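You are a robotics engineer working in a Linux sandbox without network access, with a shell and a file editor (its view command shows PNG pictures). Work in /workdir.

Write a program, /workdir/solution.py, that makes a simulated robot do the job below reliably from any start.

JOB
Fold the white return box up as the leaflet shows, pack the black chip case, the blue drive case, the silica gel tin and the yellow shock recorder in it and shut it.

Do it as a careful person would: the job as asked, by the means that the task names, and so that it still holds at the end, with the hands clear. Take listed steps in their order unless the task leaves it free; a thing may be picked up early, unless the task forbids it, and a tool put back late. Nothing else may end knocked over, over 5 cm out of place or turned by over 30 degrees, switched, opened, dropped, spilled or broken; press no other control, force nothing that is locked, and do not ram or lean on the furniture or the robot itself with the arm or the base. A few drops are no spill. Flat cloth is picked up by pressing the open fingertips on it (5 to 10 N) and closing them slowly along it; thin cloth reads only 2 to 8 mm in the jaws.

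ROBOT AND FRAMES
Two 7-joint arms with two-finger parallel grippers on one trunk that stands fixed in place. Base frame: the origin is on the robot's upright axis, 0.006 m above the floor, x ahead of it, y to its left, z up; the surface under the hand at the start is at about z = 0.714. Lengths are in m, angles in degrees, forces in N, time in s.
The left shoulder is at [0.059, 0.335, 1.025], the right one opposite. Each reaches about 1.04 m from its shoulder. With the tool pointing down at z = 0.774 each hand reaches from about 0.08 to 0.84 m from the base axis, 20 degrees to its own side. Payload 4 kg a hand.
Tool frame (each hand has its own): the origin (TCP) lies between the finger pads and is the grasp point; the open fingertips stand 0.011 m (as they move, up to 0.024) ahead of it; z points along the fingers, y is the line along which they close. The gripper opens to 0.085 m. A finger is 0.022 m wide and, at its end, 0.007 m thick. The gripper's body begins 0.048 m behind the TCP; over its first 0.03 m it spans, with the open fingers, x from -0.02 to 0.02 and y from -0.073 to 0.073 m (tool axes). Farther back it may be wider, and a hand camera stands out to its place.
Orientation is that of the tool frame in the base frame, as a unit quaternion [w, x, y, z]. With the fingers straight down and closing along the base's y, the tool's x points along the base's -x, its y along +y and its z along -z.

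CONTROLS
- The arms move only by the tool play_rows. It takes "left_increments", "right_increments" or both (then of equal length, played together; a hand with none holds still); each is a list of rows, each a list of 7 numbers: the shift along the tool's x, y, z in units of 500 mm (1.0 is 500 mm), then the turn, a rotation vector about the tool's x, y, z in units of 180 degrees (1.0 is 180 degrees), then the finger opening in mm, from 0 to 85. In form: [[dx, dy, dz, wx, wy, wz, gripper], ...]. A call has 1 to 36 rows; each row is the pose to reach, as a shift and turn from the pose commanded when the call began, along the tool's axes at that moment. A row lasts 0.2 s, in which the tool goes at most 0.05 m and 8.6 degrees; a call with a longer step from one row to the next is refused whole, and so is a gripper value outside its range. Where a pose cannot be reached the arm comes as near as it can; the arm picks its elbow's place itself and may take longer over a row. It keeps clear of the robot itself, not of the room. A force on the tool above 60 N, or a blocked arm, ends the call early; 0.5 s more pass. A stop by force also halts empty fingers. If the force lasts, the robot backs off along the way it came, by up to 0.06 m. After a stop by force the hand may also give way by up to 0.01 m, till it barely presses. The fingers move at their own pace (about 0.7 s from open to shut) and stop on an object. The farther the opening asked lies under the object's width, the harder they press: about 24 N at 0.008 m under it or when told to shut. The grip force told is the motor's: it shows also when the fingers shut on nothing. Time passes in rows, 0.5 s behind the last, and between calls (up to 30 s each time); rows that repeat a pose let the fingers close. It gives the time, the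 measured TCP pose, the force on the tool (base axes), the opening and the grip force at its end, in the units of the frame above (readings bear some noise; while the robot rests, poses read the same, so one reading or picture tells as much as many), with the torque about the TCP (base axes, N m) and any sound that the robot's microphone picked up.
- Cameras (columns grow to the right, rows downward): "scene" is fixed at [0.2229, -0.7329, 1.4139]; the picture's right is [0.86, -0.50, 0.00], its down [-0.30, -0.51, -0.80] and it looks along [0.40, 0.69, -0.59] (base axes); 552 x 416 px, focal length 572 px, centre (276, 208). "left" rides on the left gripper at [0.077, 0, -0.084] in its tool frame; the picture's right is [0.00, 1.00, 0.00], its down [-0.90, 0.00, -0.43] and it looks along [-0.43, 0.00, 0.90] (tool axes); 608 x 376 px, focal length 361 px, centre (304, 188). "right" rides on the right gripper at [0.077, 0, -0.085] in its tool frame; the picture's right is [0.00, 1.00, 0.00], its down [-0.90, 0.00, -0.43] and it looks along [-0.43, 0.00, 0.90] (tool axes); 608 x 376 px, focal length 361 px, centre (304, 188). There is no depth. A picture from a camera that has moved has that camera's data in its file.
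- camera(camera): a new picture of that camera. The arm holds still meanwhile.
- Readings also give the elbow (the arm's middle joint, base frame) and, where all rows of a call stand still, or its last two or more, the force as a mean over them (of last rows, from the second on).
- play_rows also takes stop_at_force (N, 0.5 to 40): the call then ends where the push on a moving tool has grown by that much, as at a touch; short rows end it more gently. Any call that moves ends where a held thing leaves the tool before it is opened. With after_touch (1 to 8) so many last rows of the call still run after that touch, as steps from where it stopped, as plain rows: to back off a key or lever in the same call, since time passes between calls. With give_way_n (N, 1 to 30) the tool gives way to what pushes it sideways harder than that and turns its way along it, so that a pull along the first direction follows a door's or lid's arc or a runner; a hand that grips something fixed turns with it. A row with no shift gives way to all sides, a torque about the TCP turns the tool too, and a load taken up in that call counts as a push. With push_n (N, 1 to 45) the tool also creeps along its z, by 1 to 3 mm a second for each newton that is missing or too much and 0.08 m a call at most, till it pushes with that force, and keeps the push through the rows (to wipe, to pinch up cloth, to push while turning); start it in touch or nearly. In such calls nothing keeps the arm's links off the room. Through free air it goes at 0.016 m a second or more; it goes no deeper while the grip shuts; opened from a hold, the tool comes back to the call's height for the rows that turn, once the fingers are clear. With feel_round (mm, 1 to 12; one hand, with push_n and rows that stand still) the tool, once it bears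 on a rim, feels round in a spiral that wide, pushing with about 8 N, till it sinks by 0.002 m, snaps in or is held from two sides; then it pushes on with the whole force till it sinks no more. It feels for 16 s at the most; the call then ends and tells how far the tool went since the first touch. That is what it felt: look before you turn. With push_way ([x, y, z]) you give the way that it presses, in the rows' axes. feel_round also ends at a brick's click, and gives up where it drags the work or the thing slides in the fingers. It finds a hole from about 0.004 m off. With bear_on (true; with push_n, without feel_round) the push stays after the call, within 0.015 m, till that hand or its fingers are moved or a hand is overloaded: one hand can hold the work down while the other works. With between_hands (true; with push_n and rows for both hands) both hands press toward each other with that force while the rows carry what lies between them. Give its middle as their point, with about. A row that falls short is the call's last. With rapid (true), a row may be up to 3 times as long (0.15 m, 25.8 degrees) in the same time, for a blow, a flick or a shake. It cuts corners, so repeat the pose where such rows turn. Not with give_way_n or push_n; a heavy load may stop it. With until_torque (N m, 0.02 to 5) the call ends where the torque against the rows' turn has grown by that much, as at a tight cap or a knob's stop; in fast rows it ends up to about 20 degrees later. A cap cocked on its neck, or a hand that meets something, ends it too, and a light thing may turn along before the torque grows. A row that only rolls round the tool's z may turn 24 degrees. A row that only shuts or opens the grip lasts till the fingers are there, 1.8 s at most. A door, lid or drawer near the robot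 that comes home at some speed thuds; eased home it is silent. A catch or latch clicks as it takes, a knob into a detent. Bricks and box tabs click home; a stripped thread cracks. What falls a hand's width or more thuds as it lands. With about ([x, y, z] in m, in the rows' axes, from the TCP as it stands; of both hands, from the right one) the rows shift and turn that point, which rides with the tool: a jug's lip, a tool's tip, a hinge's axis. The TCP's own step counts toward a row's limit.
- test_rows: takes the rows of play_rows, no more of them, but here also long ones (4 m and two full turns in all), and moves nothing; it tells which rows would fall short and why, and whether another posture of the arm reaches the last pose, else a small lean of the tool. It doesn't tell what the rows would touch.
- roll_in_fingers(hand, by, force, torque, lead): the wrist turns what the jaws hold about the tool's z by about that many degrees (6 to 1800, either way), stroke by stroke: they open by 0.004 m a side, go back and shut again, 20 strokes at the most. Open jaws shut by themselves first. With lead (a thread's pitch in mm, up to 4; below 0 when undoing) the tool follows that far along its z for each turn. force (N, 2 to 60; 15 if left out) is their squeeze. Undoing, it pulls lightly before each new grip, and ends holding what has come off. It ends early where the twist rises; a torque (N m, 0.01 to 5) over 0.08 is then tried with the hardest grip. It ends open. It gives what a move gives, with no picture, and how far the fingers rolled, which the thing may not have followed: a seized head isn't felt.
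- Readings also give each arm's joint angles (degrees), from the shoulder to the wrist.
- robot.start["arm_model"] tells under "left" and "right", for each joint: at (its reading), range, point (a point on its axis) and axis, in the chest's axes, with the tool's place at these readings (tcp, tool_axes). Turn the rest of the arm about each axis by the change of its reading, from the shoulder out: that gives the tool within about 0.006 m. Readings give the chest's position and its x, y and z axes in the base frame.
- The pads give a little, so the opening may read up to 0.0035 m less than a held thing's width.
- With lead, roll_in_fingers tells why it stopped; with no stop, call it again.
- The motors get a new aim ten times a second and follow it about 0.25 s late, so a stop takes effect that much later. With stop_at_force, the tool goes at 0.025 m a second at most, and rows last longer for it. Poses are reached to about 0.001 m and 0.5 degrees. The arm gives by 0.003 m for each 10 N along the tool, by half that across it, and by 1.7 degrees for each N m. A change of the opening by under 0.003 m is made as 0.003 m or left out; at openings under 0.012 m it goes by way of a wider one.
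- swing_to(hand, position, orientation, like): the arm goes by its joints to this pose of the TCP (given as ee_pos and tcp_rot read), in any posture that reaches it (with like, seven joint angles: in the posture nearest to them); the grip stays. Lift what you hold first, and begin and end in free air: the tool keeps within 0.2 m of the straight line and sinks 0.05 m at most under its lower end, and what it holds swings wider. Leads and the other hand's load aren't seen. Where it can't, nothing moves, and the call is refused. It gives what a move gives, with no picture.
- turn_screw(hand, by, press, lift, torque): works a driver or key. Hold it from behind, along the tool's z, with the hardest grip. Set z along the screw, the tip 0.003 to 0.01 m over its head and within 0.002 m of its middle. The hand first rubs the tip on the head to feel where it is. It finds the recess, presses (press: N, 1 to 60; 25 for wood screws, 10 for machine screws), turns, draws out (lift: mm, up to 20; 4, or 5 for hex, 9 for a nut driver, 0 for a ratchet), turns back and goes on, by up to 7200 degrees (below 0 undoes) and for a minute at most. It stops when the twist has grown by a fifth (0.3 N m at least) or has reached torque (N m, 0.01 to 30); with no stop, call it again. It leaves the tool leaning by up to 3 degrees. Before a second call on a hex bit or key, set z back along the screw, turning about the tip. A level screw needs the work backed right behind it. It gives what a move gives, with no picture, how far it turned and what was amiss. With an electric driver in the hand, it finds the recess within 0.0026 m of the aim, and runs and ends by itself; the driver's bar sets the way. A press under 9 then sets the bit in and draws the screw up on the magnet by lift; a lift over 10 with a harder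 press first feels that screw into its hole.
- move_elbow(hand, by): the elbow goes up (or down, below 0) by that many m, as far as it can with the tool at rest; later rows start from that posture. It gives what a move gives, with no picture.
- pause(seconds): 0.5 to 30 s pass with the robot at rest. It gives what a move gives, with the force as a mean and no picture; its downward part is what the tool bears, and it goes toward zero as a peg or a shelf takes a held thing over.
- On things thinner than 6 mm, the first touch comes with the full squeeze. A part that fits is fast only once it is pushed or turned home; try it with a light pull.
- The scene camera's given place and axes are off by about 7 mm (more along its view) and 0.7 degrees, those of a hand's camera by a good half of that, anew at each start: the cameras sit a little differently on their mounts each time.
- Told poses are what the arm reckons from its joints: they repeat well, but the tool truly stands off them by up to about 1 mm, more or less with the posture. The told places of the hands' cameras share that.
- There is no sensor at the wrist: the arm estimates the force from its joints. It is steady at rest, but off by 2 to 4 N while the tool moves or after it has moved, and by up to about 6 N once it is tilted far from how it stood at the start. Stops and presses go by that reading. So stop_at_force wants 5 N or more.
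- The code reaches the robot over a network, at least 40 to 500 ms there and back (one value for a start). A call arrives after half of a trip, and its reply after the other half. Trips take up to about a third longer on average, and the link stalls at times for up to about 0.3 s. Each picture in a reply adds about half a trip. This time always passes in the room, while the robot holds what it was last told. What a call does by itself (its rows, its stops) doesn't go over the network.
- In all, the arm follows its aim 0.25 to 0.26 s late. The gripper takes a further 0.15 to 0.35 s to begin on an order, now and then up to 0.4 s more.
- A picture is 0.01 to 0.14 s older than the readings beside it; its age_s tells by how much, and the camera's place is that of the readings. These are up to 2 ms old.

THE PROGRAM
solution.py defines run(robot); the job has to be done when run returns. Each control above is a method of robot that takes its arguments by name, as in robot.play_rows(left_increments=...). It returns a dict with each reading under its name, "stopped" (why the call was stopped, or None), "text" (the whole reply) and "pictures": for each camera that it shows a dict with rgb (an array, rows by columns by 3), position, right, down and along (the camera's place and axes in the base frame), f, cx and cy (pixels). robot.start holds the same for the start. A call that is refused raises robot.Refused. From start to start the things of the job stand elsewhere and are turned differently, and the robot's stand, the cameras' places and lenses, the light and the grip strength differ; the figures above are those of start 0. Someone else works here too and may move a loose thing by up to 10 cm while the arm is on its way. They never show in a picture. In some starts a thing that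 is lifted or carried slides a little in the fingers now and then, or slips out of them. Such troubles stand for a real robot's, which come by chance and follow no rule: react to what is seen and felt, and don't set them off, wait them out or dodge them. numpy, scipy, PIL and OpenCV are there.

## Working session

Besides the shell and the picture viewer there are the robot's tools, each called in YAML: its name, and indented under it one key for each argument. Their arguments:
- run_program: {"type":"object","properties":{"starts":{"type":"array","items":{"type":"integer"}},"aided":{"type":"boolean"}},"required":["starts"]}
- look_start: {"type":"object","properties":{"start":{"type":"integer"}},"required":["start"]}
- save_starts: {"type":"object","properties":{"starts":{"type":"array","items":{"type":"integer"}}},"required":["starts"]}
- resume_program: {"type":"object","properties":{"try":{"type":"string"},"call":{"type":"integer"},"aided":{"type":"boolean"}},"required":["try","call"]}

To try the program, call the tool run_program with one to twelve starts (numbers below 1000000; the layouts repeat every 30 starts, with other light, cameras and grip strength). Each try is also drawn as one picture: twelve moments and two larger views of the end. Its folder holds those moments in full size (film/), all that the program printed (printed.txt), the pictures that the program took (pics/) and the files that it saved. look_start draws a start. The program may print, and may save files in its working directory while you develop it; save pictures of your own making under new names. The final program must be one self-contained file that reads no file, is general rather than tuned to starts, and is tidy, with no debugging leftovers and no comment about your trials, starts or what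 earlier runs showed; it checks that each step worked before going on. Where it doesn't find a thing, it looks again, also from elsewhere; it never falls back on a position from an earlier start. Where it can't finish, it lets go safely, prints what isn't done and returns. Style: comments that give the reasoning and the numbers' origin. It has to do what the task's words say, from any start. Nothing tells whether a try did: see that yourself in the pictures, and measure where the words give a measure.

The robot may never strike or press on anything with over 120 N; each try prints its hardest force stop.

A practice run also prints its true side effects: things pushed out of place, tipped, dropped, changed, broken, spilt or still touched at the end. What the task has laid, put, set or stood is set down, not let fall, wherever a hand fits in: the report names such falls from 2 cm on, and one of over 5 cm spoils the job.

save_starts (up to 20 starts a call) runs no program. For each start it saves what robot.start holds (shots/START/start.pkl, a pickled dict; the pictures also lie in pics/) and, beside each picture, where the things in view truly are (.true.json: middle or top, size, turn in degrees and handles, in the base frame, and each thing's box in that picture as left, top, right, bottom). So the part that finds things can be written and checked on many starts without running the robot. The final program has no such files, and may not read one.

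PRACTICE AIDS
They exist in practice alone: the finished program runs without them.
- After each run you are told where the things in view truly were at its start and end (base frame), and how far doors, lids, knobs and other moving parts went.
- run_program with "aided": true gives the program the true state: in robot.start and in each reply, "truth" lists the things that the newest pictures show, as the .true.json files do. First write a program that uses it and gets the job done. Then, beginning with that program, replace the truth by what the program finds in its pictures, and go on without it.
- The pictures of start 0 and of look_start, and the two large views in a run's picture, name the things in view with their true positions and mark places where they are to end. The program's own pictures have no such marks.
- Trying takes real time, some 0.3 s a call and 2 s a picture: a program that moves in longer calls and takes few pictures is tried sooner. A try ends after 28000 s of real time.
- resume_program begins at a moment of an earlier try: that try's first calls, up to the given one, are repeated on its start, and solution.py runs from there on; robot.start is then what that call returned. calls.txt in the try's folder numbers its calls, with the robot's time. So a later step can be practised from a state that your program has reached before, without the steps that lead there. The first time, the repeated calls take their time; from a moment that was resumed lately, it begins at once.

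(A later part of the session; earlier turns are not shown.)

run_program:
  starts: [0,15,3,2]
  aided: true

```text
start 0: the program ran to its end; ended at 314 s after 137 calls; force stops 0; side effects: rb box front is still touched; rb box inner is still touched; picture: runs/052_start0/film.png
truly, at the start (base frame, m): white return box middle [0.49, 0.116, 0.716], turned -70.0 degrees; black chip case middle [0.264, -0.03, 0.723], turned 170.0 degrees; white return box inside top [0.491, 0.117, 0.717], turned -70.0 degrees; blue drive case middle [0.385, -0.071, 0.723], turned -51.0 degrees; silica gel tin middle [0.48, -0.089, 0.723], turned -90.0 degrees; yellow shock recorder middle [0.584, -0.086, 0.723], turned 43.0 degrees; folded blue t-shirt middle [0.453, -0.313, 0.744], turned -89.0 degrees; folded blue t-shirt middle [0.47, -0.308, 0.724], turned -92.0 degrees; white return box left side middle [0.446, 0.236, 0.716], turned to 0.0 degrees (shut 90.0, open 0.0); white return box back wall middle [0.595, 0.155, 0.716], turned to -0.0 degrees (shut 90.0, open 0.0); white return box left back ear middle [0.55, 0.274, 0.716], turned to 0.0 degrees (shut 90.0, open 0.0); white return box right front ear middle [0.428, -0.042, 0.716], turned to -0.0 degrees (shut 90.0, open 0.0); white return box front wall middle [0.384, 0.077, 0.716], turned to -0.0 degrees (shut 90.0, open 0.0); white return box left front ear middle [0.34, 0.196, 0.716], turned to -0.0 degrees (shut 90.0, open 0.0); white return box right side middle [0.534, -0.003, 0.716], turned to 0.0 degrees (shut 90.0, open 0.0); white return box lid middle [0.695, 0.192, 0.716], turned to 0.0 degrees (shut 90.0, open 0.0)
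truly, at the end (base frame, m): white return box middle [0.498, 0.114, 0.716], turned -76.0 degrees; black chip case middle [0.264, -0.03, 0.723], turned 170.0 degrees; white return box inside top [0.5, 0.115, 0.717], turned -76.0 degrees; blue drive case middle [0.385, -0.071, 0.723], turned -51.0 degrees; silica gel tin middle [0.48, -0.089, 0.723], turned -90.0 degrees; yellow shock recorder middle [0.584, -0.086, 0.723], turned 43.0 degrees; white return box left front ear middle [0.399, 0.163, 0.741], turned to 89.6 degrees (shut 90.0, open 0.0); white return box front wall middle [0.414, 0.093, 0.742], turned to 89.3 degrees (shut 90.0, open 0.0); white return box inner wall middle [0.423, 0.095, 0.744], turned to 100.2 degrees (shut 90.0, open 0.0); white return box wall top middle [0.417, 0.094, 0.768], turned to 71.9 degrees (shut 90.0, open 0.0); white return box right side middle [0.523, 0.017, 0.742], turned to 91.6 degrees (shut 90.0, open 0.0); white return box left side middle [0.473, 0.212, 0.742], turned to 91.6 degrees (shut 90.0, open 0.0); white return box right back ear middle [0.596, 0.065, 0.741], turned to 90.6 degrees (shut 90.0, open 0.0); white return box left back ear middle [0.558, 0.205, 0.741], turned to 94.6 degrees (shut 90.0, open 0.0); white return box back wall middle [0.607, 0.143, 0.716], turned to -0.0 degrees (shut 90.0, open 0.0); white return box lid middle [0.71, 0.169, 0.716], turned to 0.0 degrees (shut 90.0, open 0.0)
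truly, parts that move: white return box left side turns from 90 (shut) to 0 (open) degrees: 0 at the start, 0 to 158.2 on the way, 91.6 at the end; white return box back wall turns from 90 (shut) to 0 (open) degrees: -0 at the start, -0 to -0 on the way, -0 at the end; white return box left back ear turns from 90 (shut) to 0 (open) degrees: 0 at the start, -70 to 162.3 on the way, 94.6 at the end; white return box right front ear turns from 90 (shut) to 0 (open) degrees: -0 at the start, -72.2 to 157.9 on the way, 89.6 at the end; white return box front wall turns from 90 (shut) to 0 (open) degrees: -0 at the start, -0.1 to 90.3 on the way, 89.3 at the end; white return box left front ear turns from 90 (shut) to 0 (open) degrees: -0 at the start, -70 to 157.7 on the way, 89.6 at the end; white return box right side turns from 90 (shut) to 0 (open) degrees: 0 at the start, 0 to 158.9 on the way, 91.6 at the end; white return box lid turns from 90 (shut) to 0 (open) degrees: 0 at the start, 0 to 0 on the way, 0 at the end
Trouble: the left arm cannot get there
Not done: locking the front wall

start 15: the program ran to its end; ended at 313 s after 132 calls; force stops 0; side effects: rb box is still touched; picture: runs/052_start15/film.png
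truly, at the start (base frame, m): white return box middle [0.623, 0.098, 0.726], turned -24.0 degrees; black chip case middle [0.659, -0.163, 0.733], turned -38.0 degrees; white return box inside top [0.624, 0.099, 0.728], turned -24.0 degrees; blue drive case middle [0.745, -0.102, 0.733], turned -124.0 degrees; silica gel tin middle [0.789, -0.023, 0.733], turned -11.0 degrees; yellow shock recorder middle [0.835, 0.063, 0.734], turned -149.0 degrees; white return box left back ear middle [0.553, 0.252, 0.726], turned to 0.0 degrees (shut 90.0, open 0.0); white return box left side middle [0.507, 0.15, 0.726], turned to 0.0 degrees (shut 90.0, open 0.0); white return box left lid wing middle [0.608, 0.349, 0.726], turned to 0.0 degrees (shut 90.0, open 0.0); white return box back wall middle [0.669, 0.2, 0.726], turned to -0.0 degrees (shut 90.0, open 0.0); white return box left front ear middle [0.461, 0.047, 0.726], turned to -0.0 degrees (shut 90.0, open 0.0); white return box lid middle [0.713, 0.298, 0.726], turned to 0.0 degrees (shut 90.0, open 0.0); white return box inner wall middle [0.553, -0.057, 0.726], turned to -0.0 degrees (shut 90.0, open 0.0); white return box front wall middle [0.577, -0.005, 0.726], turned to -0.0 degrees (shut 90.0, open 0.0); white return box wall top middle [0.565, -0.031, 0.726], turned to -0.0 degrees (shut 90.0, open 0.0); white return box right front ear middle [0.693, -0.057, 0.726], turned to -0.0 degrees (shut 90.0, open 0.0)
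truly, at the end (base frame, m): white return box middle [0.531, 0.024, 0.726], turned -24.0 degrees; black chip case middle [0.657, -0.174, 0.733], turned -28.0 degrees; white return box inside top [0.531, 0.026, 0.728], turned -24.0 degrees; blue drive case middle [0.745, -0.102, 0.733], turned -124.0 degrees; silica gel tin middle [0.789, -0.023, 0.733], turned -11.0 degrees; yellow shock recorder middle [0.835, 0.063, 0.734], turned -149.0 degrees; white return box left side middle [0.438, 0.064, 0.752], turned to 92.0 degrees (shut 90.0, open 0.0); white return box left front ear middle [0.433, -0.022, 0.751], turned to 93.3 degrees (shut 90.0, open 0.0); white return box left back ear middle [0.496, 0.126, 0.751], turned to 96.6 degrees (shut 90.0, open 0.0); white return box front wall middle [0.488, -0.074, 0.742], turned to 36.9 degrees (shut 90.0, open 0.0); white return box right front ear middle [0.563, -0.08, 0.751], turned to 92.0 degrees (shut 90.0, open 0.0); white return box back wall middle [0.575, 0.127, 0.726], turned to 0.0 degrees (shut 90.0, open 0.0); white return box right side middle [0.623, -0.016, 0.752], turned to 92.0 degrees (shut 90.0, open 0.0); white return box wall top middle [0.479, -0.095, 0.759], turned to 1.0 degrees (shut 90.0, open 0.0); white return box right back ear middle [0.629, 0.068, 0.751], turned to 98.5 degrees (shut 90.0, open 0.0); white return box inner wall middle [0.47, -0.115, 0.777], turned to 1.0 degrees (shut 90.0, open 0.0)
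truly, parts that move: white return box left back ear turns from 90 (shut) to 0 (open) degrees: 0 at the start, -68.3 to 166 on the way, 96.6 at the end; white return box left side turns from 90 (shut) to 0 (open) degrees: 0 at the start, 0 to 157.7 on the way, 92 at the end; white return box left lid wing turns from 90 (shut) to 0 (open) degrees: 0 at the start, 0 to 0.1 on the way, 0.1 at the end; white return box back wall turns from 90 (shut) to 0 (open) degrees: -0 at the start, -0 to -0 on the way, 0 at the end; white return box left front ear turns from 90 (shut) to 0 (open) degrees: -0 at the start, -68.4 to 160.8 on the way, 93.3 at the end; white return box lid turns from 90 (shut) to 0 (open) degrees: 0 at the start, 0 to 0 on the way, -0 at the end; white return box inner wall turns from 90 (shut) to 0 (open) degrees: -0 at the start, -0 to 7.1 on the way, 1 at the end; white return box front wall turns from 90 (shut) to 0 (open) degrees: -0 at the start, -0 to 68.3 on the way, 36.9 at the end
Trouble: the front wall stands at 37 degrees
Not done: raising the front wall, locking the front wall

start 3: the program ran to its end; ended at 336 s after 170 calls; force stops 0; side effects: none; picture: runs/052_start3/film.png
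truly, at the start (base frame, m): white return box middle [0.45, 0.243, 0.726], turned -100.0 degrees; black chip case middle [0.288, -0.021, 0.733], turned 115.0 degrees; white return box inside top [0.452, 0.243, 0.727], turned -100.0 degrees; blue drive case middle [0.377, 0.02, 0.733], turned 119.0 degrees; silica gel tin middle [0.462, 0.034, 0.733], turned -180.0 degrees; yellow shock recorder middle [0.628, 0.002, 0.733], turned -127.0 degrees; white return box left side middle [0.471, 0.369, 0.726], turned to 0.0 degrees (shut 90.0, open 0.0); white return box left back ear middle [0.581, 0.35, 0.726], turned to 0.0 degrees (shut 90.0, open 0.0); white return box back wall middle [0.561, 0.224, 0.726], turned to -0.0 degrees (shut 90.0, open 0.0); white return box left front ear middle [0.36, 0.387, 0.726], turned to -0.0 degrees (shut 90.0, open 0.0); white return box left lid wing middle [0.689, 0.321, 0.726], turned to 0.0 degrees (shut 90.0, open 0.0); white return box front wall middle [0.339, 0.262, 0.726], turned to -0.0 degrees (shut 90.0, open 0.0); folded blue t-shirt middle [0.462, -0.238, 0.753], turned -85.0 degrees; white return box lid middle [0.666, 0.207, 0.726], turned to 0.0 degrees (shut 90.0, open 0.0); white return box wall top middle [0.311, 0.267, 0.726], turned to -0.0 degrees (shut 90.0, open 0.0); folded blue t-shirt middle [0.479, -0.232, 0.733], turned -88.0 degrees
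truly, at the end (base frame, m): white return box middle [0.454, 0.232, 0.726], turned -100.0 degrees; black chip case middle [0.288, -0.021, 0.733], turned 115.0 degrees; white return box inside top [0.456, 0.232, 0.727], turned -100.0 degrees; blue drive case middle [0.377, 0.02, 0.733], turned 119.0 degrees; silica gel tin middle [0.462, 0.034, 0.733], turned -180.0 degrees; yellow shock recorder middle [0.628, 0.002, 0.733], turned -127.0 degrees; white return box wall top middle [0.372, 0.247, 0.778], turned to 71.3 degrees (shut 90.0, open 0.0); white return box right side middle [0.437, 0.133, 0.751], turned to 91.5 degrees (shut 90.0, open 0.0); white return box inner wall middle [0.376, 0.246, 0.754], turned to 107.5 degrees (shut 90.0, open 0.0); white return box front wall middle [0.369, 0.247, 0.751], turned to 89.8 degrees (shut 90.0, open 0.0); white return box left side middle [0.472, 0.331, 0.751], turned to 91.5 degrees (shut 90.0, open 0.0); white return box right back ear middle [0.519, 0.147, 0.75], turned to 98.2 degrees (shut 90.0, open 0.0); white return box left front ear middle [0.384, 0.317, 0.75], turned to 89.6 degrees (shut 90.0, open 0.0); white return box left back ear middle [0.547, 0.289, 0.75], turned to 94.2 degrees (shut 90.0, open 0.0); white return box back wall middle [0.565, 0.213, 0.726], turned to 0.1 degrees (shut 90.0, open 0.0); white return box right lid wing middle [0.653, 0.078, 0.726], turned to 0.2 degrees (shut 90.0, open 0.0)
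truly, parts that move: white return box left side turns from 90 (shut) to 0 (open) degrees: 0 at the start, 0 to 159.1 on the way, 91.5 at the end; white return box left back ear turns from 90 (shut) to 0 (open) degrees: 0 at the start, -72.9 to 162.5 on the way, 94.2 at the end; white return box back wall turns from 90 (shut) to 0 (open) degrees: -0 at the start, -0.4 to 0.1 on the way, 0.1 at the end; white return box left front ear turns from 90 (shut) to 0 (open) degrees: -0 at the start, -73 to 158.6 on the way, 89.6 at the end; white return box left lid wing turns from 90 (shut) to 0 (open) degrees: 0 at the start, 0 to 0 on the way, 0 at the end; white return box front wall turns from 90 (shut) to 0 (open) degrees: -0 at the start, -0 to 90 on the way, 89.8 at the end; white return box lid turns from 90 (shut) to 0 (open) degrees: 0 at the start, 0 to 0 on the way, -0 at the end; white return box wall top turns from 90 (shut) to 0 (open) degrees: -0 at the start, -1.3 to 73.4 on the way, 71.3 at the end
The box is folded, packed and shut.

start 2: the program ran to its end; ended at 326 s after 140 calls; force stops 0; side effects: none; picture: runs/052_start2/film.png
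truly, at the start (base frame, m): white return box middle [0.455, 0.093, 0.725], turned -108.0 degrees; black chip case middle [0.319, -0.086, 0.732], turned 50.0 degrees; white return box inside top [0.457, 0.093, 0.726], turned -108.0 degrees; blue drive case middle [0.407, -0.105, 0.732], turned 33.0 degrees; silica gel tin middle [0.521, -0.13, 0.732], turned -87.0 degrees; yellow shock recorder middle [0.585, -0.141, 0.732], turned -95.0 degrees; white return box left side middle [0.493, 0.214, 0.725], turned to 0.0 degrees (shut 90.0, open 0.0); white return box left back ear middle [0.6, 0.18, 0.725], turned to 0.0 degrees (shut 90.0, open 0.0); white return box back wall middle [0.562, 0.059, 0.725], turned to -0.0 degrees (shut 90.0, open 0.0); folded blue t-shirt middle [0.436, -0.342, 0.753], turned -99.0 degrees; white return box left front ear middle [0.386, 0.248, 0.725], turned to -0.0 degrees (shut 90.0, open 0.0); white return box front wall middle [0.348, 0.127, 0.725], turned to -0.0 degrees (shut 90.0, open 0.0); folded blue t-shirt middle [0.454, -0.34, 0.733], turned -101.0 degrees; white return box left lid wing middle [0.702, 0.137, 0.725], turned to 0.0 degrees (shut 90.0, open 0.0); white return box wall top middle [0.32, 0.136, 0.725], turned to -0.0 degrees (shut 90.0, open 0.0); white return box lid middle [0.664, 0.027, 0.725], turned to 0.0 degrees (shut 90.0, open 0.0)
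truly, at the end (base frame, m): white return box middle [0.454, 0.1, 0.725], turned -108.0 degrees; white return box inside top [0.455, 0.1, 0.727], turned -108.0 degrees; silica gel tin middle [0.521, -0.13, 0.732], turned -87.0 degrees; yellow shock recorder middle [0.585, -0.141, 0.732], turned -95.0 degrees; white return box right side middle [0.423, 0.004, 0.751], turned to 91.5 degrees (shut 90.0, open 0.0); white return box wall top middle [0.374, 0.126, 0.777], turned to 73.4 degrees (shut 90.0, open 0.0); white return box right back ear middle [0.507, 0.007, 0.75], turned to 96.3 degrees (shut 90.0, open 0.0); white return box inner wall middle [0.378, 0.125, 0.753], turned to 105.5 degrees (shut 90.0, open 0.0); white return box front wall middle [0.371, 0.127, 0.751], turned to 89.7 degrees (shut 90.0, open 0.0); white return box left back ear middle [0.554, 0.144, 0.75], turned to 93.4 degrees (shut 90.0, open 0.0); white return box back wall middle [0.561, 0.065, 0.725], turned to 0.0 degrees (shut 90.0, open 0.0); white return box left side middle [0.485, 0.196, 0.751], turned to 91.5 degrees (shut 90.0, open 0.0); white return box left front ear middle [0.397, 0.194, 0.75], turned to 89.6 degrees (shut 90.0, open 0.0); white return box lid middle [0.662, 0.032, 0.725], turned to -0.0 degrees (shut 90.0, open 0.0); white return box right lid wing middle [0.629, -0.08, 0.725], turned to 0.1 degrees (shut 90.0, open 0.0); white return box left lid wing middle [0.702, 0.142, 0.725], turned to 0.0 degrees (shut 90.0, open 0.0)
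truly, parts that move: white return box left side turns from 90 (shut) to 0 (open) degrees: 0 at the start, 0 to 159.1 on the way, 91.5 at the end; white return box left back ear turns from 90 (shut) to 0 (open) degrees: 0 at the start, -72.8 to 160.2 on the way, 93.4 at the end; white return box back wall turns from 90 (shut) to 0 (open) degrees: -0 at the start, -0 to 0.4 on the way, 0 at the end; white return box left front ear turns from 90 (shut) to 0 (open) degrees: -0 at the start, -72.8 to 155.8 on the way, 89.6 at the end; white return box front wall turns from 90 (shut) to 0 (open) degrees: -0 at the start, -0.1 to 90.3 on the way, 89.7 at the end; white return box left lid wing turns from 90 (shut) to 0 (open) degrees: 0 at the start, 0 to 0 on the way, 0 at the end; white return box wall top turns from 90 (shut) to 0 (open) degrees: -0 at the start, -2.7 to 74.2 on the way, 73.4 at the end; white return box lid turns from 90 (shut) to 0 (open) degrees: 0 at the start, 0 to 0.2 on the way, -0 at the end
The box is folded, packed and shut.
```

```bash
cd /workdir; for s in 0 15 3 2; do echo $s; grep "g3[1-9]\|FAIL\|CRASH\|heard" runs/052_start$s/log.txt | cut -c1-130; done
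```

```text
0
  43s r[4 -135 4] F[-1 -20 4] g35 L[-0 -8]c-1 
  45s r[5 -124 36] F[-2 -22 12] g36 L[-0 -8]c-1 RS=39 
  48s r[3 -135 4] F[-0 -9 6] g32 L[-0 -9]c-1 RS=11 
  53s r[4 -52 28] F[-5 -8 20] g32 L[-0 -9]c-0 RFE=-24 RS=146 RBE=-24 
  92s l[1 131 3] F[1 24 5] g35 L[-0 8]c1 x=492 y=114 
  94s l[1 120 33] F[-1 26 14] g36 L[-0 8]c1 LS=37 
  98s l[1 131 4] F[-0 7 5] g31 L[-0 9]c0 LS=10 
  102s l[1 52 24] F[-4 11 22] g33 L[-0 9]c0 LS=147 LBE=-26 LFE=-26 
  235s r[-170 2 4] F[-21 -2 9] g35 L[-8 0]c90 x=496 y=118 
  237s r[-152 2 41] F[-24 -4 21] g36 L[-8 0]c90 yaw=22 WT=7 IW=41 
  241s r[-169 2 4] F[-7 0 7] g32 L[-10 -0]c90 WT=-2 IW=12 
FAILED lock_front the left arm cannot get there
15
  69s r[-1 -137 7] F[5 -21 1] g33 L[-1 -8]c-1 RS=3 
  71s r[-1 -123 39] F[1 -17 9] g33 L[-0 -8]c-1 RS=44 
  75s r[-1 -137 5] F[2 -9 3] g31 L[-0 -9]c-0 RS=10 
  80s r[-2 -60 27] F[-3 -9 19] g32 L[-0 -8]c-0 RFE=-19 RBE=-19 RS=145 
  124s l[-1 133 3] F[-3 24 14] g34 L[-0 8]c-180 
  126s l[0 121 28] F[-0 27 9] g34 L[-1 7]c-180 x=519 LS=30 
  130s l[-0 130 4] F[-2 6 9] g31 L[-0 10]c-180 LS=7 
  135s l[0 49 26] F[-1 8 23] g32 L[0 9]c-180 LBE=-21 LS=145 LFE=-21 
  282s r[-174 -2 1] F[-24 -3 4] g32 L[-8 -0]c-91 y=-16 
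FAILED raise_front the front wall stands at 37 degrees
3
  57s r[-21 -132 4] F[-2 -20 10] g35 L[0 -8]c-0 
  60s r[-21 -123 29] F[-2 -27 11] g36 L[0 -8]c-0 RS=30 
  63s r[-21 -132 4] F[1 -8 7] g32 L[0 -10]c-0 RS=8 
  68s r[-21 -49 28] F[-3 -9 20] g32 L[0 -10]c0 RBE=-21 RS=145 RFE=-21 
  108s l[1 137 4] F[-2 24 0] g35 L[-0 8]c1 
  110s l[1 124 36] F[-4 24 13] g35 L[-0 7]c1 LS=40 
  114s l[0 137 4] F[-2 10 6] g32 L[-0 9]c0 LS=9 
  118s l[-0 59 24] F[-6 14 22] g34 L[-0 8]c0 LS=147 LBE=-25 LFE=-25 
  258s r[-174 1 3] F[-14 -1 0] g33 L[-9 0]c90 
  261s r[-157 2 40] F[-17 -5 13] g34 L[-8 -0]c91 WT=13 IW=34 
  264s r[-174 1 3] F[-4 -1 1] g31 L[-9 -0]c90 WT=-1 IW=9 
2
  44s r[-20 -134 4] F[1 -26 10] g36 L[0 -8]c-0 
  46s r[-22 -122 30] F[0 -25 8] g36 L[0 -8]c-0 y=97 RS=30 
  50s r[-20 -131 4] F[1 -5 6] g31 L[0 -10]c-0 RS=8 
  54s r[-20 -49 27] F[-1 -9 24] g32 L[-0 -10]c-0 RBE=-22 RS=146 RFE=-22 
  94s l[-0 136 4] F[1 23 1] g35 L[-0 8]c1 
  96s l[-0 123 37] F[-4 22 13] g35 L[-0 8]c1 LS=41 
  100s l[-1 135 4] F[-0 11 4] g32 L[-0 10]c1 LS=12 
  105s l[-1 54 25] F[-7 9 19] g33 L[0 9]c0 LS=148 LBE=-28 LFE=-28 
  252s r[-177 1 3] F[-20 -2 -0] g34 L[-9 -0]c91 
  254s r[-154 1 44] F[-16 -9 19] g34 L[-9 -0]c91 WT=6 IW=53 
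  258s r[-176 1 3] F[-9 -0 2] g32 L[-9 -0]c90 WT=-3 IW=12 
```

```bash
cd /workdir && ls && wc -l src/*.py && cat src/a_base.py
```

```text
dev
pics
runs
shots
solution.py
src
start0
tmp
  148 src/a_base.py
  358 src/b_card.py
  115 src/c_scene.py
  117 src/d_arms.py
  163 src/e_bench.py
  261 src/f_tray.py
   33 src/z_run.py
 1195 total
"""Fold the white return box, pack the four parts in it and shut it.

Lengths are in mm, angles in degrees and forces in N; metres appear only where
the robot is spoken to.  The box frame has its origin on the table under the
middle of the box's floor, x toward the lid, y to the left and z up.

The card keeps only about 0.6 of the angle that a crease was bent to, and a
crease takes about 0.3 N m while the whole box weighs about 1 N.  So every
crease is bent well past where it is to stay, and one hand always holds the box
while the other works.  A hinged model of the card is fitted to the hand
cameras' pictures before and after each step.
"""
import re
from collections import namedtuple

import cv2
import numpy as np
from scipy import ndimage
from scipy.spatial.distance import cdist
from scipy.spatial.transform import Rotation

X, Y, Z = np.eye(3)
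HANDS = ('left', 'right')
SIDE = {'left': 1, 'right': -1}
OTHER = {'left': 'right', 'right': 'left'}


class Failed(Exception):
    """A step could not be done."""


# ------------------------------------------------------------------ geometry

def vec(*values):
    return np.array(values, float)


def unit(v):
    return v / np.maximum(np.linalg.norm(v, axis=-1, keepdims=True), 1e-9)


def cos(angle):
    return np.cos(np.radians(angle))


def sin(angle):
    return np.sin(np.radians(angle))


def heading(v):
    return np.degrees(np.arctan2(v[1], v[0]))


def wrap(angle, period=360):
    return (angle + period / 2) % period - period / 2


def turn(axis, angle):
    return cv2.Rodrigues(unit(axis) * np.radians(angle))[0]


def rotation_vector(R):
    return Rotation.from_matrix(R).as_rotvec(degrees=True)


def arc(outward, angle):
    """The level direction `outward`, raised by the angle."""
    return outward * cos(angle) + Z * sin(angle)


def level(v):
    return v * [1, 1, 0]


def excess(value):
    return np.maximum(value, 0)


def steps(first, last, step):
    """Evenly spaced values from first to last, at most step apart."""
    return np.linspace(first, last, int(np.ceil(abs(last - first) / step)) + 1)


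def grid(*axes):
    return np.stack(np.meshgrid(*axes, indexing='ij'), -1).reshape(-1, len(axes))


def placed(points, places):
    """The points turned and shifted to each of the places (x, y, yaw)."""
    c, s = cos(places[:, 2:]), sin(places[:, 2:])
    x, y, z = np.asarray(points, float).T
    return np.stack([c * x - s * y + places[:, :1], s * x + c * y + places[:, 1:2],
                     z + 0 * c], -1)


# ---------------------------------------------------------------- the gripper

Pose = namedtuple('Pose', 'tcp R grip')
FINGER_WIDTH, FINGER_THICKNESS = 22, 7
OPEN = 85


def tip_ahead(grip):
    """The fingertips swing forward from 11 to 24 mm past the TCP as they close."""
    return np.interp(grip, [0, 20, 35, 50, 65, 75, 85], [24, 23.8, 22.7, 20.7, 17.5, 14.7, 11])


def tip_of(pose):
    return pose.tcp + pose.R[:, 2] * tip_ahead(pose.grip)


def shifted(pose, by):
    return pose._replace(tcp=pose.tcp + by)


def regripped(pose, grip):
    """The pose with another opening and the fingertips as far ahead as before."""
    return Pose(tip_of(pose) - pose.R[:, 2] * tip_ahead(grip), pose.R, grip)


def dip(R):
    """How far the lower corner of a leaning fingertip lies below its middle."""
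    return FINGER_WIDTH / 2 * abs(R[2, 0])


def tool(camera, lean=0 * X):
    """Tool axes for fingers that point down, with the hand's camera on the given side.

    The hand's body leans toward `lean`, by as many degrees as that is long.
    """
    angle = np.linalg.norm(lean)
    z = -Z * cos(angle) - unit(lean) * sin(angle)
    x = unit(camera - z * (camera @ z))
    return np.column_stack([x, np.cross(z, x), z])


def hand_balls(pose, with_body):
    """Centres and radii of balls that together cover a hand."""
    tip, half = tip_ahead(pose.grip), pose.grip / 2
    balls = [(x, half + out, tip - back, radius) for x in (-6, 6)
             for out, back, radius in ((4, 4, 8), (6, 16, 10), (7, 30, 11), (12, 46, 16))]
    balls += [(0, 52, -62, 24)]
    if with_body:
        balls += [(0, 0, z, 50) for z in (-85, -135, -190, -250, -310)] + [(68, 25, -100, 34)]
    balls = np.array([(x, k * y, z, r) for x, y, z, r in balls for k in (1, -1)])
    return pose.tcp + balls[:, :3] @ pose.R.T, balls[:, 3]
```

```bash
cd /workdir && cat src/b_card.py
```

```text
# ------------------------------------------------------------------- the card
# Creases and outlines of the flat blank, measured in pictures of it.

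CARD = 3.0
HALF_X, HALF_Y = 86.5, 101.5        # the floor's creases
WALL, BACK_WALL = 51.0, 52.0        # heights of the walls
EAR_X = 83.3                        # the ears' creases
WALL_TOP, INNER_WALL = 7.0, 48.5    # the front wall's top strip and inner leaf
LID, WING_Y, FLAP = 162.5, 97.0, 42.3
TAB_Y = (38, 74)                    # where the inner wall's tabs and their slots are
SLOT_X = (-81.8, -77.2)
FRONT_EDGE = HALF_X + WALL + WALL_TOP + INNER_WALL
LID_X = HALF_X + BACK_WALL

Panel = namedtuple('Panel', 'parent crease outward outline')


def flat_points(points):
    return np.array([(x, y, 0) for x, y in points], float)


def rectangle(xs, ys):
    return flat_points([(xs[0], ys[0]), (xs[1], ys[0]), (xs[1], ys[1]), (xs[0], ys[1])])


def make_panels():
    def strip(parent, near, length, half_width, far_half_width):
        far = near + np.sign(near) * length
        return Panel(parent, near * X, np.sign(near) * X, flat_points(
            [(near, half_width), (far, far_half_width), (far, -far_half_width), (near, -half_width)]))

    panels = {
        'floor': Panel(None, None, None, rectangle((-HALF_X, HALF_X), (-HALF_Y, HALF_Y))),
        'front wall': strip('floor', -HALF_X, WALL, 103, 103),
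        'wall top': strip('front wall', -HALF_X - WALL, WALL_TOP, 98.8, 98.8),
        'inner wall': strip('wall top', INNER_WALL - FRONT_EDGE, INNER_WALL, 98.8, 96),
        'back wall': strip('floor', HALF_X, BACK_WALL, HALF_Y, HALF_Y),
        'lid': strip('back wall', LID_X, LID, WING_Y, WING_Y),
        'flap': strip('lid', LID_X + LID, FLAP, 91.8, 80),
    }
    side = rectangle((-EAR_X, EAR_X), (HALF_Y, HALF_Y + WALL))
    ear = flat_points([(EAR_X, 104.7), (142.2, 104.7), (142.2, 140.6), (122, 150.6), (EAR_X, 150.6)])
    wing = flat_points([(144.3, WING_Y), (147.8, 108), (165, 125), (191, 139.5), (277.4, 139.5),
                        (294.4, WING_Y)])
    for hand, k in SIDE.items():
        panels[hand + ' side'] = Panel('floor', k * HALF_Y * Y, k * Y, side * [1, k, 1])
        for end, j in ((' front ear', -1), (' back ear', 1)):
            panels[hand + end] = Panel(hand + ' side', j * EAR_X * X, j * X, ear * [j, k, 1])
        panels[hand + ' wing'] = Panel('lid', k * WING_Y * Y, k * Y, wing * [1, k, 1])
    return panels


PANELS = make_panels()
CREASES = list(PANELS)[1:]


def sides_of(outline):
    """Both ends and the outward normal of each side of a convex outline."""
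    ends = np.roll(outline, -1, 0)
    normals = unit(np.cross(ends - outline, Z))
    normals *= np.sign(normals[0] @ (outline[0] - outline.mean(0)))
    return outline, ends, normals


def make_rim(name):
    """Points round a panel, and the crease that each lies on, if any.

    They come in threes: on the inner face, on the outer face and on the cut between them.
    A point is four vectors: its place, the ways along and across the edge, its face's normal.
    """
    creases = [n for n, p in PANELS.items() if p.parent and name in (n, p.parent)]
    sides = list(zip(*sides_of(PANELS[name].outline)))
    if name == 'floor':
        sides += [(a, b, -out) for k in (1, -1)
                  for a, b, out in zip(*sides_of(rectangle(SLOT_X, TAB_Y) * [1, k, 1]))]
    rim, on_crease = [], []
    for a, b, out in sides:
        crease = next((n for n in creases if np.allclose(
            (np.array([a, b]) - PANELS[n].crease) @ PANELS[n].outward, 0)), '')
        count = int(np.linalg.norm(b - a) / 7.5)
        for k in range(count):
            point = a + (b - a) * (k + 0.5) / count
            if point[0] == -FRONT_EDGE and TAB_Y[0] < abs(point[1]) < TAB_Y[1]:
                point = point + CARD * out
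            rim += [(point + CARD * Z, unit(b - a), out, Z), (point, unit(b - a), out, -Z),
                    (point + CARD / 2 * Z, unit(b - a), Z, out)]
            on_crease += [crease] * 3
    return np.array(rim), np.array(on_crease)


RIMS = {name: make_rim(name) for name in PANELS}


class Box(dict):
    """Where the box stands (x, y, z, yaw) and how far each crease is folded."""

    @classmethod
    def flat(cls, **place):
        return cls(place, **dict.fromkeys(CREASES, 0.0))

    def but(self, changes):
        return Box({**self, **changes})

    @property
    def R(self):
        return turn(Z, self['yaw'])

    @property
    def origin(self):
        return vec(self['x'], self['y'], self['z'])

    @property
    def place(self):
        return vec(self['x'], self['y'], self['yaw'])

    def to_base(self, point):
        return self.origin + np.asarray(point, float) @ self.R.T

    def to_box(self, point):
        return (point - self.origin) @ self.R

    def pose(self, point, R, grip=0, aside=0):
        """The hand with its fingertips' middle, or the spot `aside` of it along y, at point."""
        R = self.R @ R
        return Pose(self.to_base(point) - R @ vec(0, aside, tip_ahead(grip)), R, grip)

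    def frames(self):
        """For each panel, the turn and shift from the flat blank to the base frame."""
        frames = {'floor': (self.R, self.origin)}
        for name, panel in list(PANELS.items())[1:]:
            R, shift = frames[panel.parent]
            fold = turn(np.cross(panel.outward, Z), self[name])
            pivot = panel.crease + CARD / 2 * Z
            frames[name] = R @ fold, shift + R @ (pivot - fold @ pivot)
        return frames

    def rim(self):
        """The rims of all panels in the base frame."""
        return np.concatenate([RIMS[name][0] @ R.T + np.outer([1, 0, 0, 0], shift)
                               for name, (R, shift) in self.frames().items()])

    def gap(self, poses):
        """The least distance between a hand at any of the poses and the card's raised rims."""
        rim = self.rim()[RIM_CUT, 0]
        rim = rim[rim[:, 2] > self['z'] + 2 * CARD]
        return min((cdist(rim, balls) - radii).min(initial=100)
                   for balls, radii in (hand_balls(pose, with_body=True) for pose in poses))

    def hides(self, eye, points):
        """Which points lie behind some panel, as seen from eye."""
        hidden = np.zeros(len(points), bool)
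        for name, (R, shift) in self.frames().items():
            start, ray = (points - shift) @ R, unit(eye - points) @ R
            way = (CARD / 2 - start[:, 2]) / np.where(ray[:, 2] == 0, 1e-9, ray[:, 2])
            corners, _, normals = sides_of(PANELS[name].outline)
            outside = (start + way[:, None] * ray) @ normals.T - (corners * normals).sum(1)
            hidden |= (way > 0) & (outside.max(1) < CARD / 2)
        return hidden

    def shown(self, view, panels=PANELS):
        """The rim points that the view should show.

        A cut shows as a brown band where it faces the camera.  A face shows as
        a step from white to darker only where it is lit, which is from above.
        """
        rim = self.rim()
        facing = (unit(view.eye - rim[:, 0]) * rim[:, 3]).sum(1)
        sharp = np.isin(RIM_CREASE, [name for name in CREASES if self[name] > 60]) & RIM_OUTER
        clear = np.where(RIM_CUT, facing > 0.55, (facing > 0.15) & (rim[:, 3, 2] > 0.5))
        index = np.flatnonzero(((RIM_CREASE == '') | sharp) & clear & np.isin(RIM_PANEL, list(panels)))
        return index[view.sees(rim[index, 0]) & ~self.hides(view.eye, rim[index, 0] + 2 * rim[index, 3])]

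    def marks(self, view, index):
        """How these rim points lie in the picture."""
        return view.marks(*self.rim()[index, :3].swapaxes(0, 1), RIM_CUT[index])


RIM_PANEL = np.concatenate([[name] * len(rim) for name, (rim, _) in RIMS.items()])
RIM_CREASE = np.concatenate([creases for _, creases in RIMS.values()])
RIM_INNER, RIM_OUTER, RIM_CUT = (np.arange(len(RIM_PANEL)) % 3 == k for k in range(3))


# ------------------------------------------------------------------- pictures

Marks = namedtuple('Marks', 'pixels normals cut')


class View:
    """A hand camera's picture.

    `mount` is how the camera sits off its told place (shift and turn along its
    own axes); all views of one hand share that array.
    """

    def __init__(self, picture, hand, poses, mount):
        self.hand, self.mount = hand, mount
        self.rgb = np.asarray(picture['rgb'], np.float32)
        self.grey = cv2.GaussianBlur(self.rgb.mean(2), (0, 0), 0.7) + 5
        white = self.rgb[self.grey >= np.percentile(self.grey, 80)].mean(0)
        warmth = cv2.GaussianBlur(self.rgb[..., 0] / white[0] - self.rgb[..., 2] / white[2], (0, 0), 1)
        self.brown = ndimage.white_tophat(np.maximum(warmth, -0.06), 13)
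        self.told_eye = 1000 * np.array(picture['position'])
        self.told_axes = np.column_stack([picture[k] for k in ('right', 'down', 'along')])
        self.focal = picture['f']
        self.centre = vec(picture['cx'], picture['cy']) - 0.5
        self.size = vec(*self.grey.shape[::-1])
        balls = [hand_balls(poses[h], with_body=h != hand) for h in HANDS]
        self.balls, self.radii = (np.concatenate(part) for part in zip(*balls))
        self.fields = {}

    @property
    def eye(self):
        return self.told_eye + self.told_axes @ self.mount[:3]

    @property
    def axes(self):
        return self.told_axes @ cv2.Rodrigues(np.radians(self.mount[3:]))[0]

    def project(self, points):
        local = (points - self.eye) @ self.axes
        return self.centre + self.focal * local[..., :2] / np.maximum(local[..., 2:], 1)

    def sees(self, points):
        """Which points are in the picture and not behind a hand."""
        pixels = self.project(points)
        to_balls = self.balls - self.eye
        grazing = np.sqrt(np.maximum((to_balls ** 2).sum(1) - self.radii ** 2, 0))
        rays = points - self.eye
        behind = np.linalg.norm(rays, axis=-1, keepdims=True) > grazing - self.radii
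        covered = ((unit(rays) @ to_balls.T > grazing) & behind).any(-1)
        return ((pixels > 3) & (pixels < self.size - 4)).all(-1) & ~covered

    def from_above(self, points):
        """The colours at a grid of points, and which of the points are seen."""
        pixels = self.project(points).astype(np.float32)
        return cv2.remap(self.rgb, pixels, None, cv2.INTER_LINEAR), self.sees(points)

    def marks(self, points, along, across, cut):
        """Pixels of edge points, and the edges' outward normals in the picture."""
        pixels = self.project(points)
        normals = unit(self.project(points + along) - pixels)[..., ::-1] * [1, -1]
        outward = ((self.project(points + across) - pixels) * normals).sum(-1, keepdims=True)
        return Marks(pixels, normals * np.sign(outward), cut)

    def match(self, marks, blur):
        """From 0 to 1, how clearly the picture has a step or a brown band at the marks."""
        def at(field, pixels):
            pixels = np.clip(np.rint(pixels), 0, self.size - 1).astype(int)
            return field[pixels[..., 1], pixels[..., 0]]

        if blur not in self.fields:
            slope = np.dstack(np.gradient(cv2.GaussianBlur(np.log(self.grey), (0, 0), blur))[::-1])
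            self.fields[blur] = (-slope / np.hypot(np.linalg.norm(slope, axis=2, keepdims=True), 0.06 / blur),
                                 cv2.GaussianBlur(np.clip(self.brown / 0.08 - 0.2, 0, 1), (0, 0), blur) * blur)
        darkening, band = self.fields[blur]
        pixels, normals, cut = marks
        beside = sum(at(band, pixels + k * (2 * blur + 3) * normals) for k in (1, -1)) / 2
        return np.where(cut, np.clip(at(band, pixels) - beside, 0, 1),
                        excess((at(darkening, pixels) * normals).sum(-1)) ** 3)

    def misses(self, marks, reach):
        """How far along each mark's normal the nearest clear step or band lies; nan for none."""
        def profile(image):
            return sum(ndimage.map_coordinates(image, (lines + k * along).T[::-1], order=1, mode='nearest').T
                       for k in (-3, -1, 1, 3)) / 4

        pixels, normals, cut = marks
        offsets = np.arange(-reach - 1.5, reach + 2, 0.5)
        lines = pixels[:, None] + offsets[:, None] * normals[:, None]
        along = normals[:, None, ::-1] * [1, -1]
        grey = profile(self.grey)
        strength = np.where(cut[:, None], 1.7 * profile(self.brown)[:, 2:-2],
                            (grey[:, :-4] - grey[:, 4:]) / grey.max(1, keepdims=True))
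        before, peak, after = strength[:, :-2], strength[:, 1:-1], strength[:, 2:]
        offsets = offsets[3:-3]
        merit = peak * ((peak >= before) & (peak > after) & (peak > 0.06))
        best = np.arange(len(pixels)), (merit / (1 + (offsets / reach) ** 2)).argmax(1)
        between = (after[best] - before[best]) / np.maximum(
            2 * peak[best] - before[best] - after[best], 1e-9)
        return np.where(merit[best] > 0, offsets[best[1]] + between / 4, np.nan)


def search_place(box, views, places, blur, index=None):
    """The box at the one of the places (x, y, yaw) that the views bear out best.

    It goes by the rim points in `index`, or else by those shown at its present place.
    """
    score = np.zeros(len(places))
    for view in views:
        shown = box.shown(view) if index is None else index
        rim = box.but({'x': 0, 'y': 0, 'yaw': 0}).rim()[shown]
        for first in range(0, len(places), 500):
            some = places[first:first + 500]
            ways = (placed(rim[:, k], some * [0, 0, 1]) for k in (1, 2))
            marks = view.marks(placed(rim[:, 0], some), *ways, RIM_CUT[shown])
            inside = ((marks.pixels > 0) & (marks.pixels < view.size)).all(-1)
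            score[first:first + 500] += ((view.match(marks, blur) - 0.2) * inside).sum(1)
    return box.but(dict(zip(('x', 'y', 'yaw'), places[score.argmax()])))


def search_angle(box, views, name, angles):
    """The box with that crease at the one of the angles that the views bear out best."""
    def score(angle):
        trial = box.but({name: angle})
        return sum((view.match(trial.marks(view, trial.shown(view, [name])), 1.2) - 0.15).sum()
                   for view in views) - 0.01 * abs(angle - box[name])

    return box.but({name: max(angles, key=score)})


def fit(box, views, spreads, reaches=(5, 3, 2, 2), mounts=()):
    """Least-squares fit of the box's rim to the steps seen near it.

    `spreads` names the free values and how far each may be off.  The cameras'
    `mounts`, if given, are fitted along with them, in place.
    """
    names = list(spreads)
    expected = np.concatenate([[box[name] for name in names]] + [0 * m for m in mounts])
    spread = np.concatenate([list(spreads.values())] + [[3, 3, 7, 0.4, 0.4, 0.4] for _ in mounts])
    values = np.concatenate([expected[:len(names)], *mounts])

    def adopt(values):
        for mount, part in zip(mounts, values[len(names):].reshape(-1, 6)):
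            mount[:] = part
        return box.but(dict(zip(names, values)))

    for reach in reaches:
        now, found = adopt(values), []
        for view in views:
            index = now.shown(view)
            pixels, normals, _ = marks = now.marks(view, index)
            off = view.misses(marks, reach)
            good = np.isfinite(off)
            found.append((view, index[good], (pixels + off[:, None] * normals)[good], normals[good]))

        def errors(values):
            points = adopt(values).rim()[:, 0]
            return np.concatenate([((view.project(points[index]) - seen) * normals).sum(1)
                                   for view, index, seen, normals in found])

        error = errors(values)
        slopes = np.column_stack([(errors(values + nudge) - error) / 0.01
                                  for nudge in 0.01 * np.eye(len(values))])
        change = 0 * values
        for _ in range(4):
            weights = 1 / (1 + ((error + slopes @ change) / (0.35 * reach)) ** 2)
            change = np.linalg.solve(slopes.T * weights @ slopes + np.diag(spread ** -2.0),
                                     (expected - values) / spread ** 2 - slopes.T * weights @ error)
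        values = values + change
    return adopt(values)


def support(box, views, panels=PANELS):
    """The share of these panels' rim that the views show where the model has it."""
    misses = np.concatenate([view.misses(box.marks(view, box.shown(view, panels)), 2) for view in views])
    return np.isfinite(misses).sum() / (len(misses) + 2)
```

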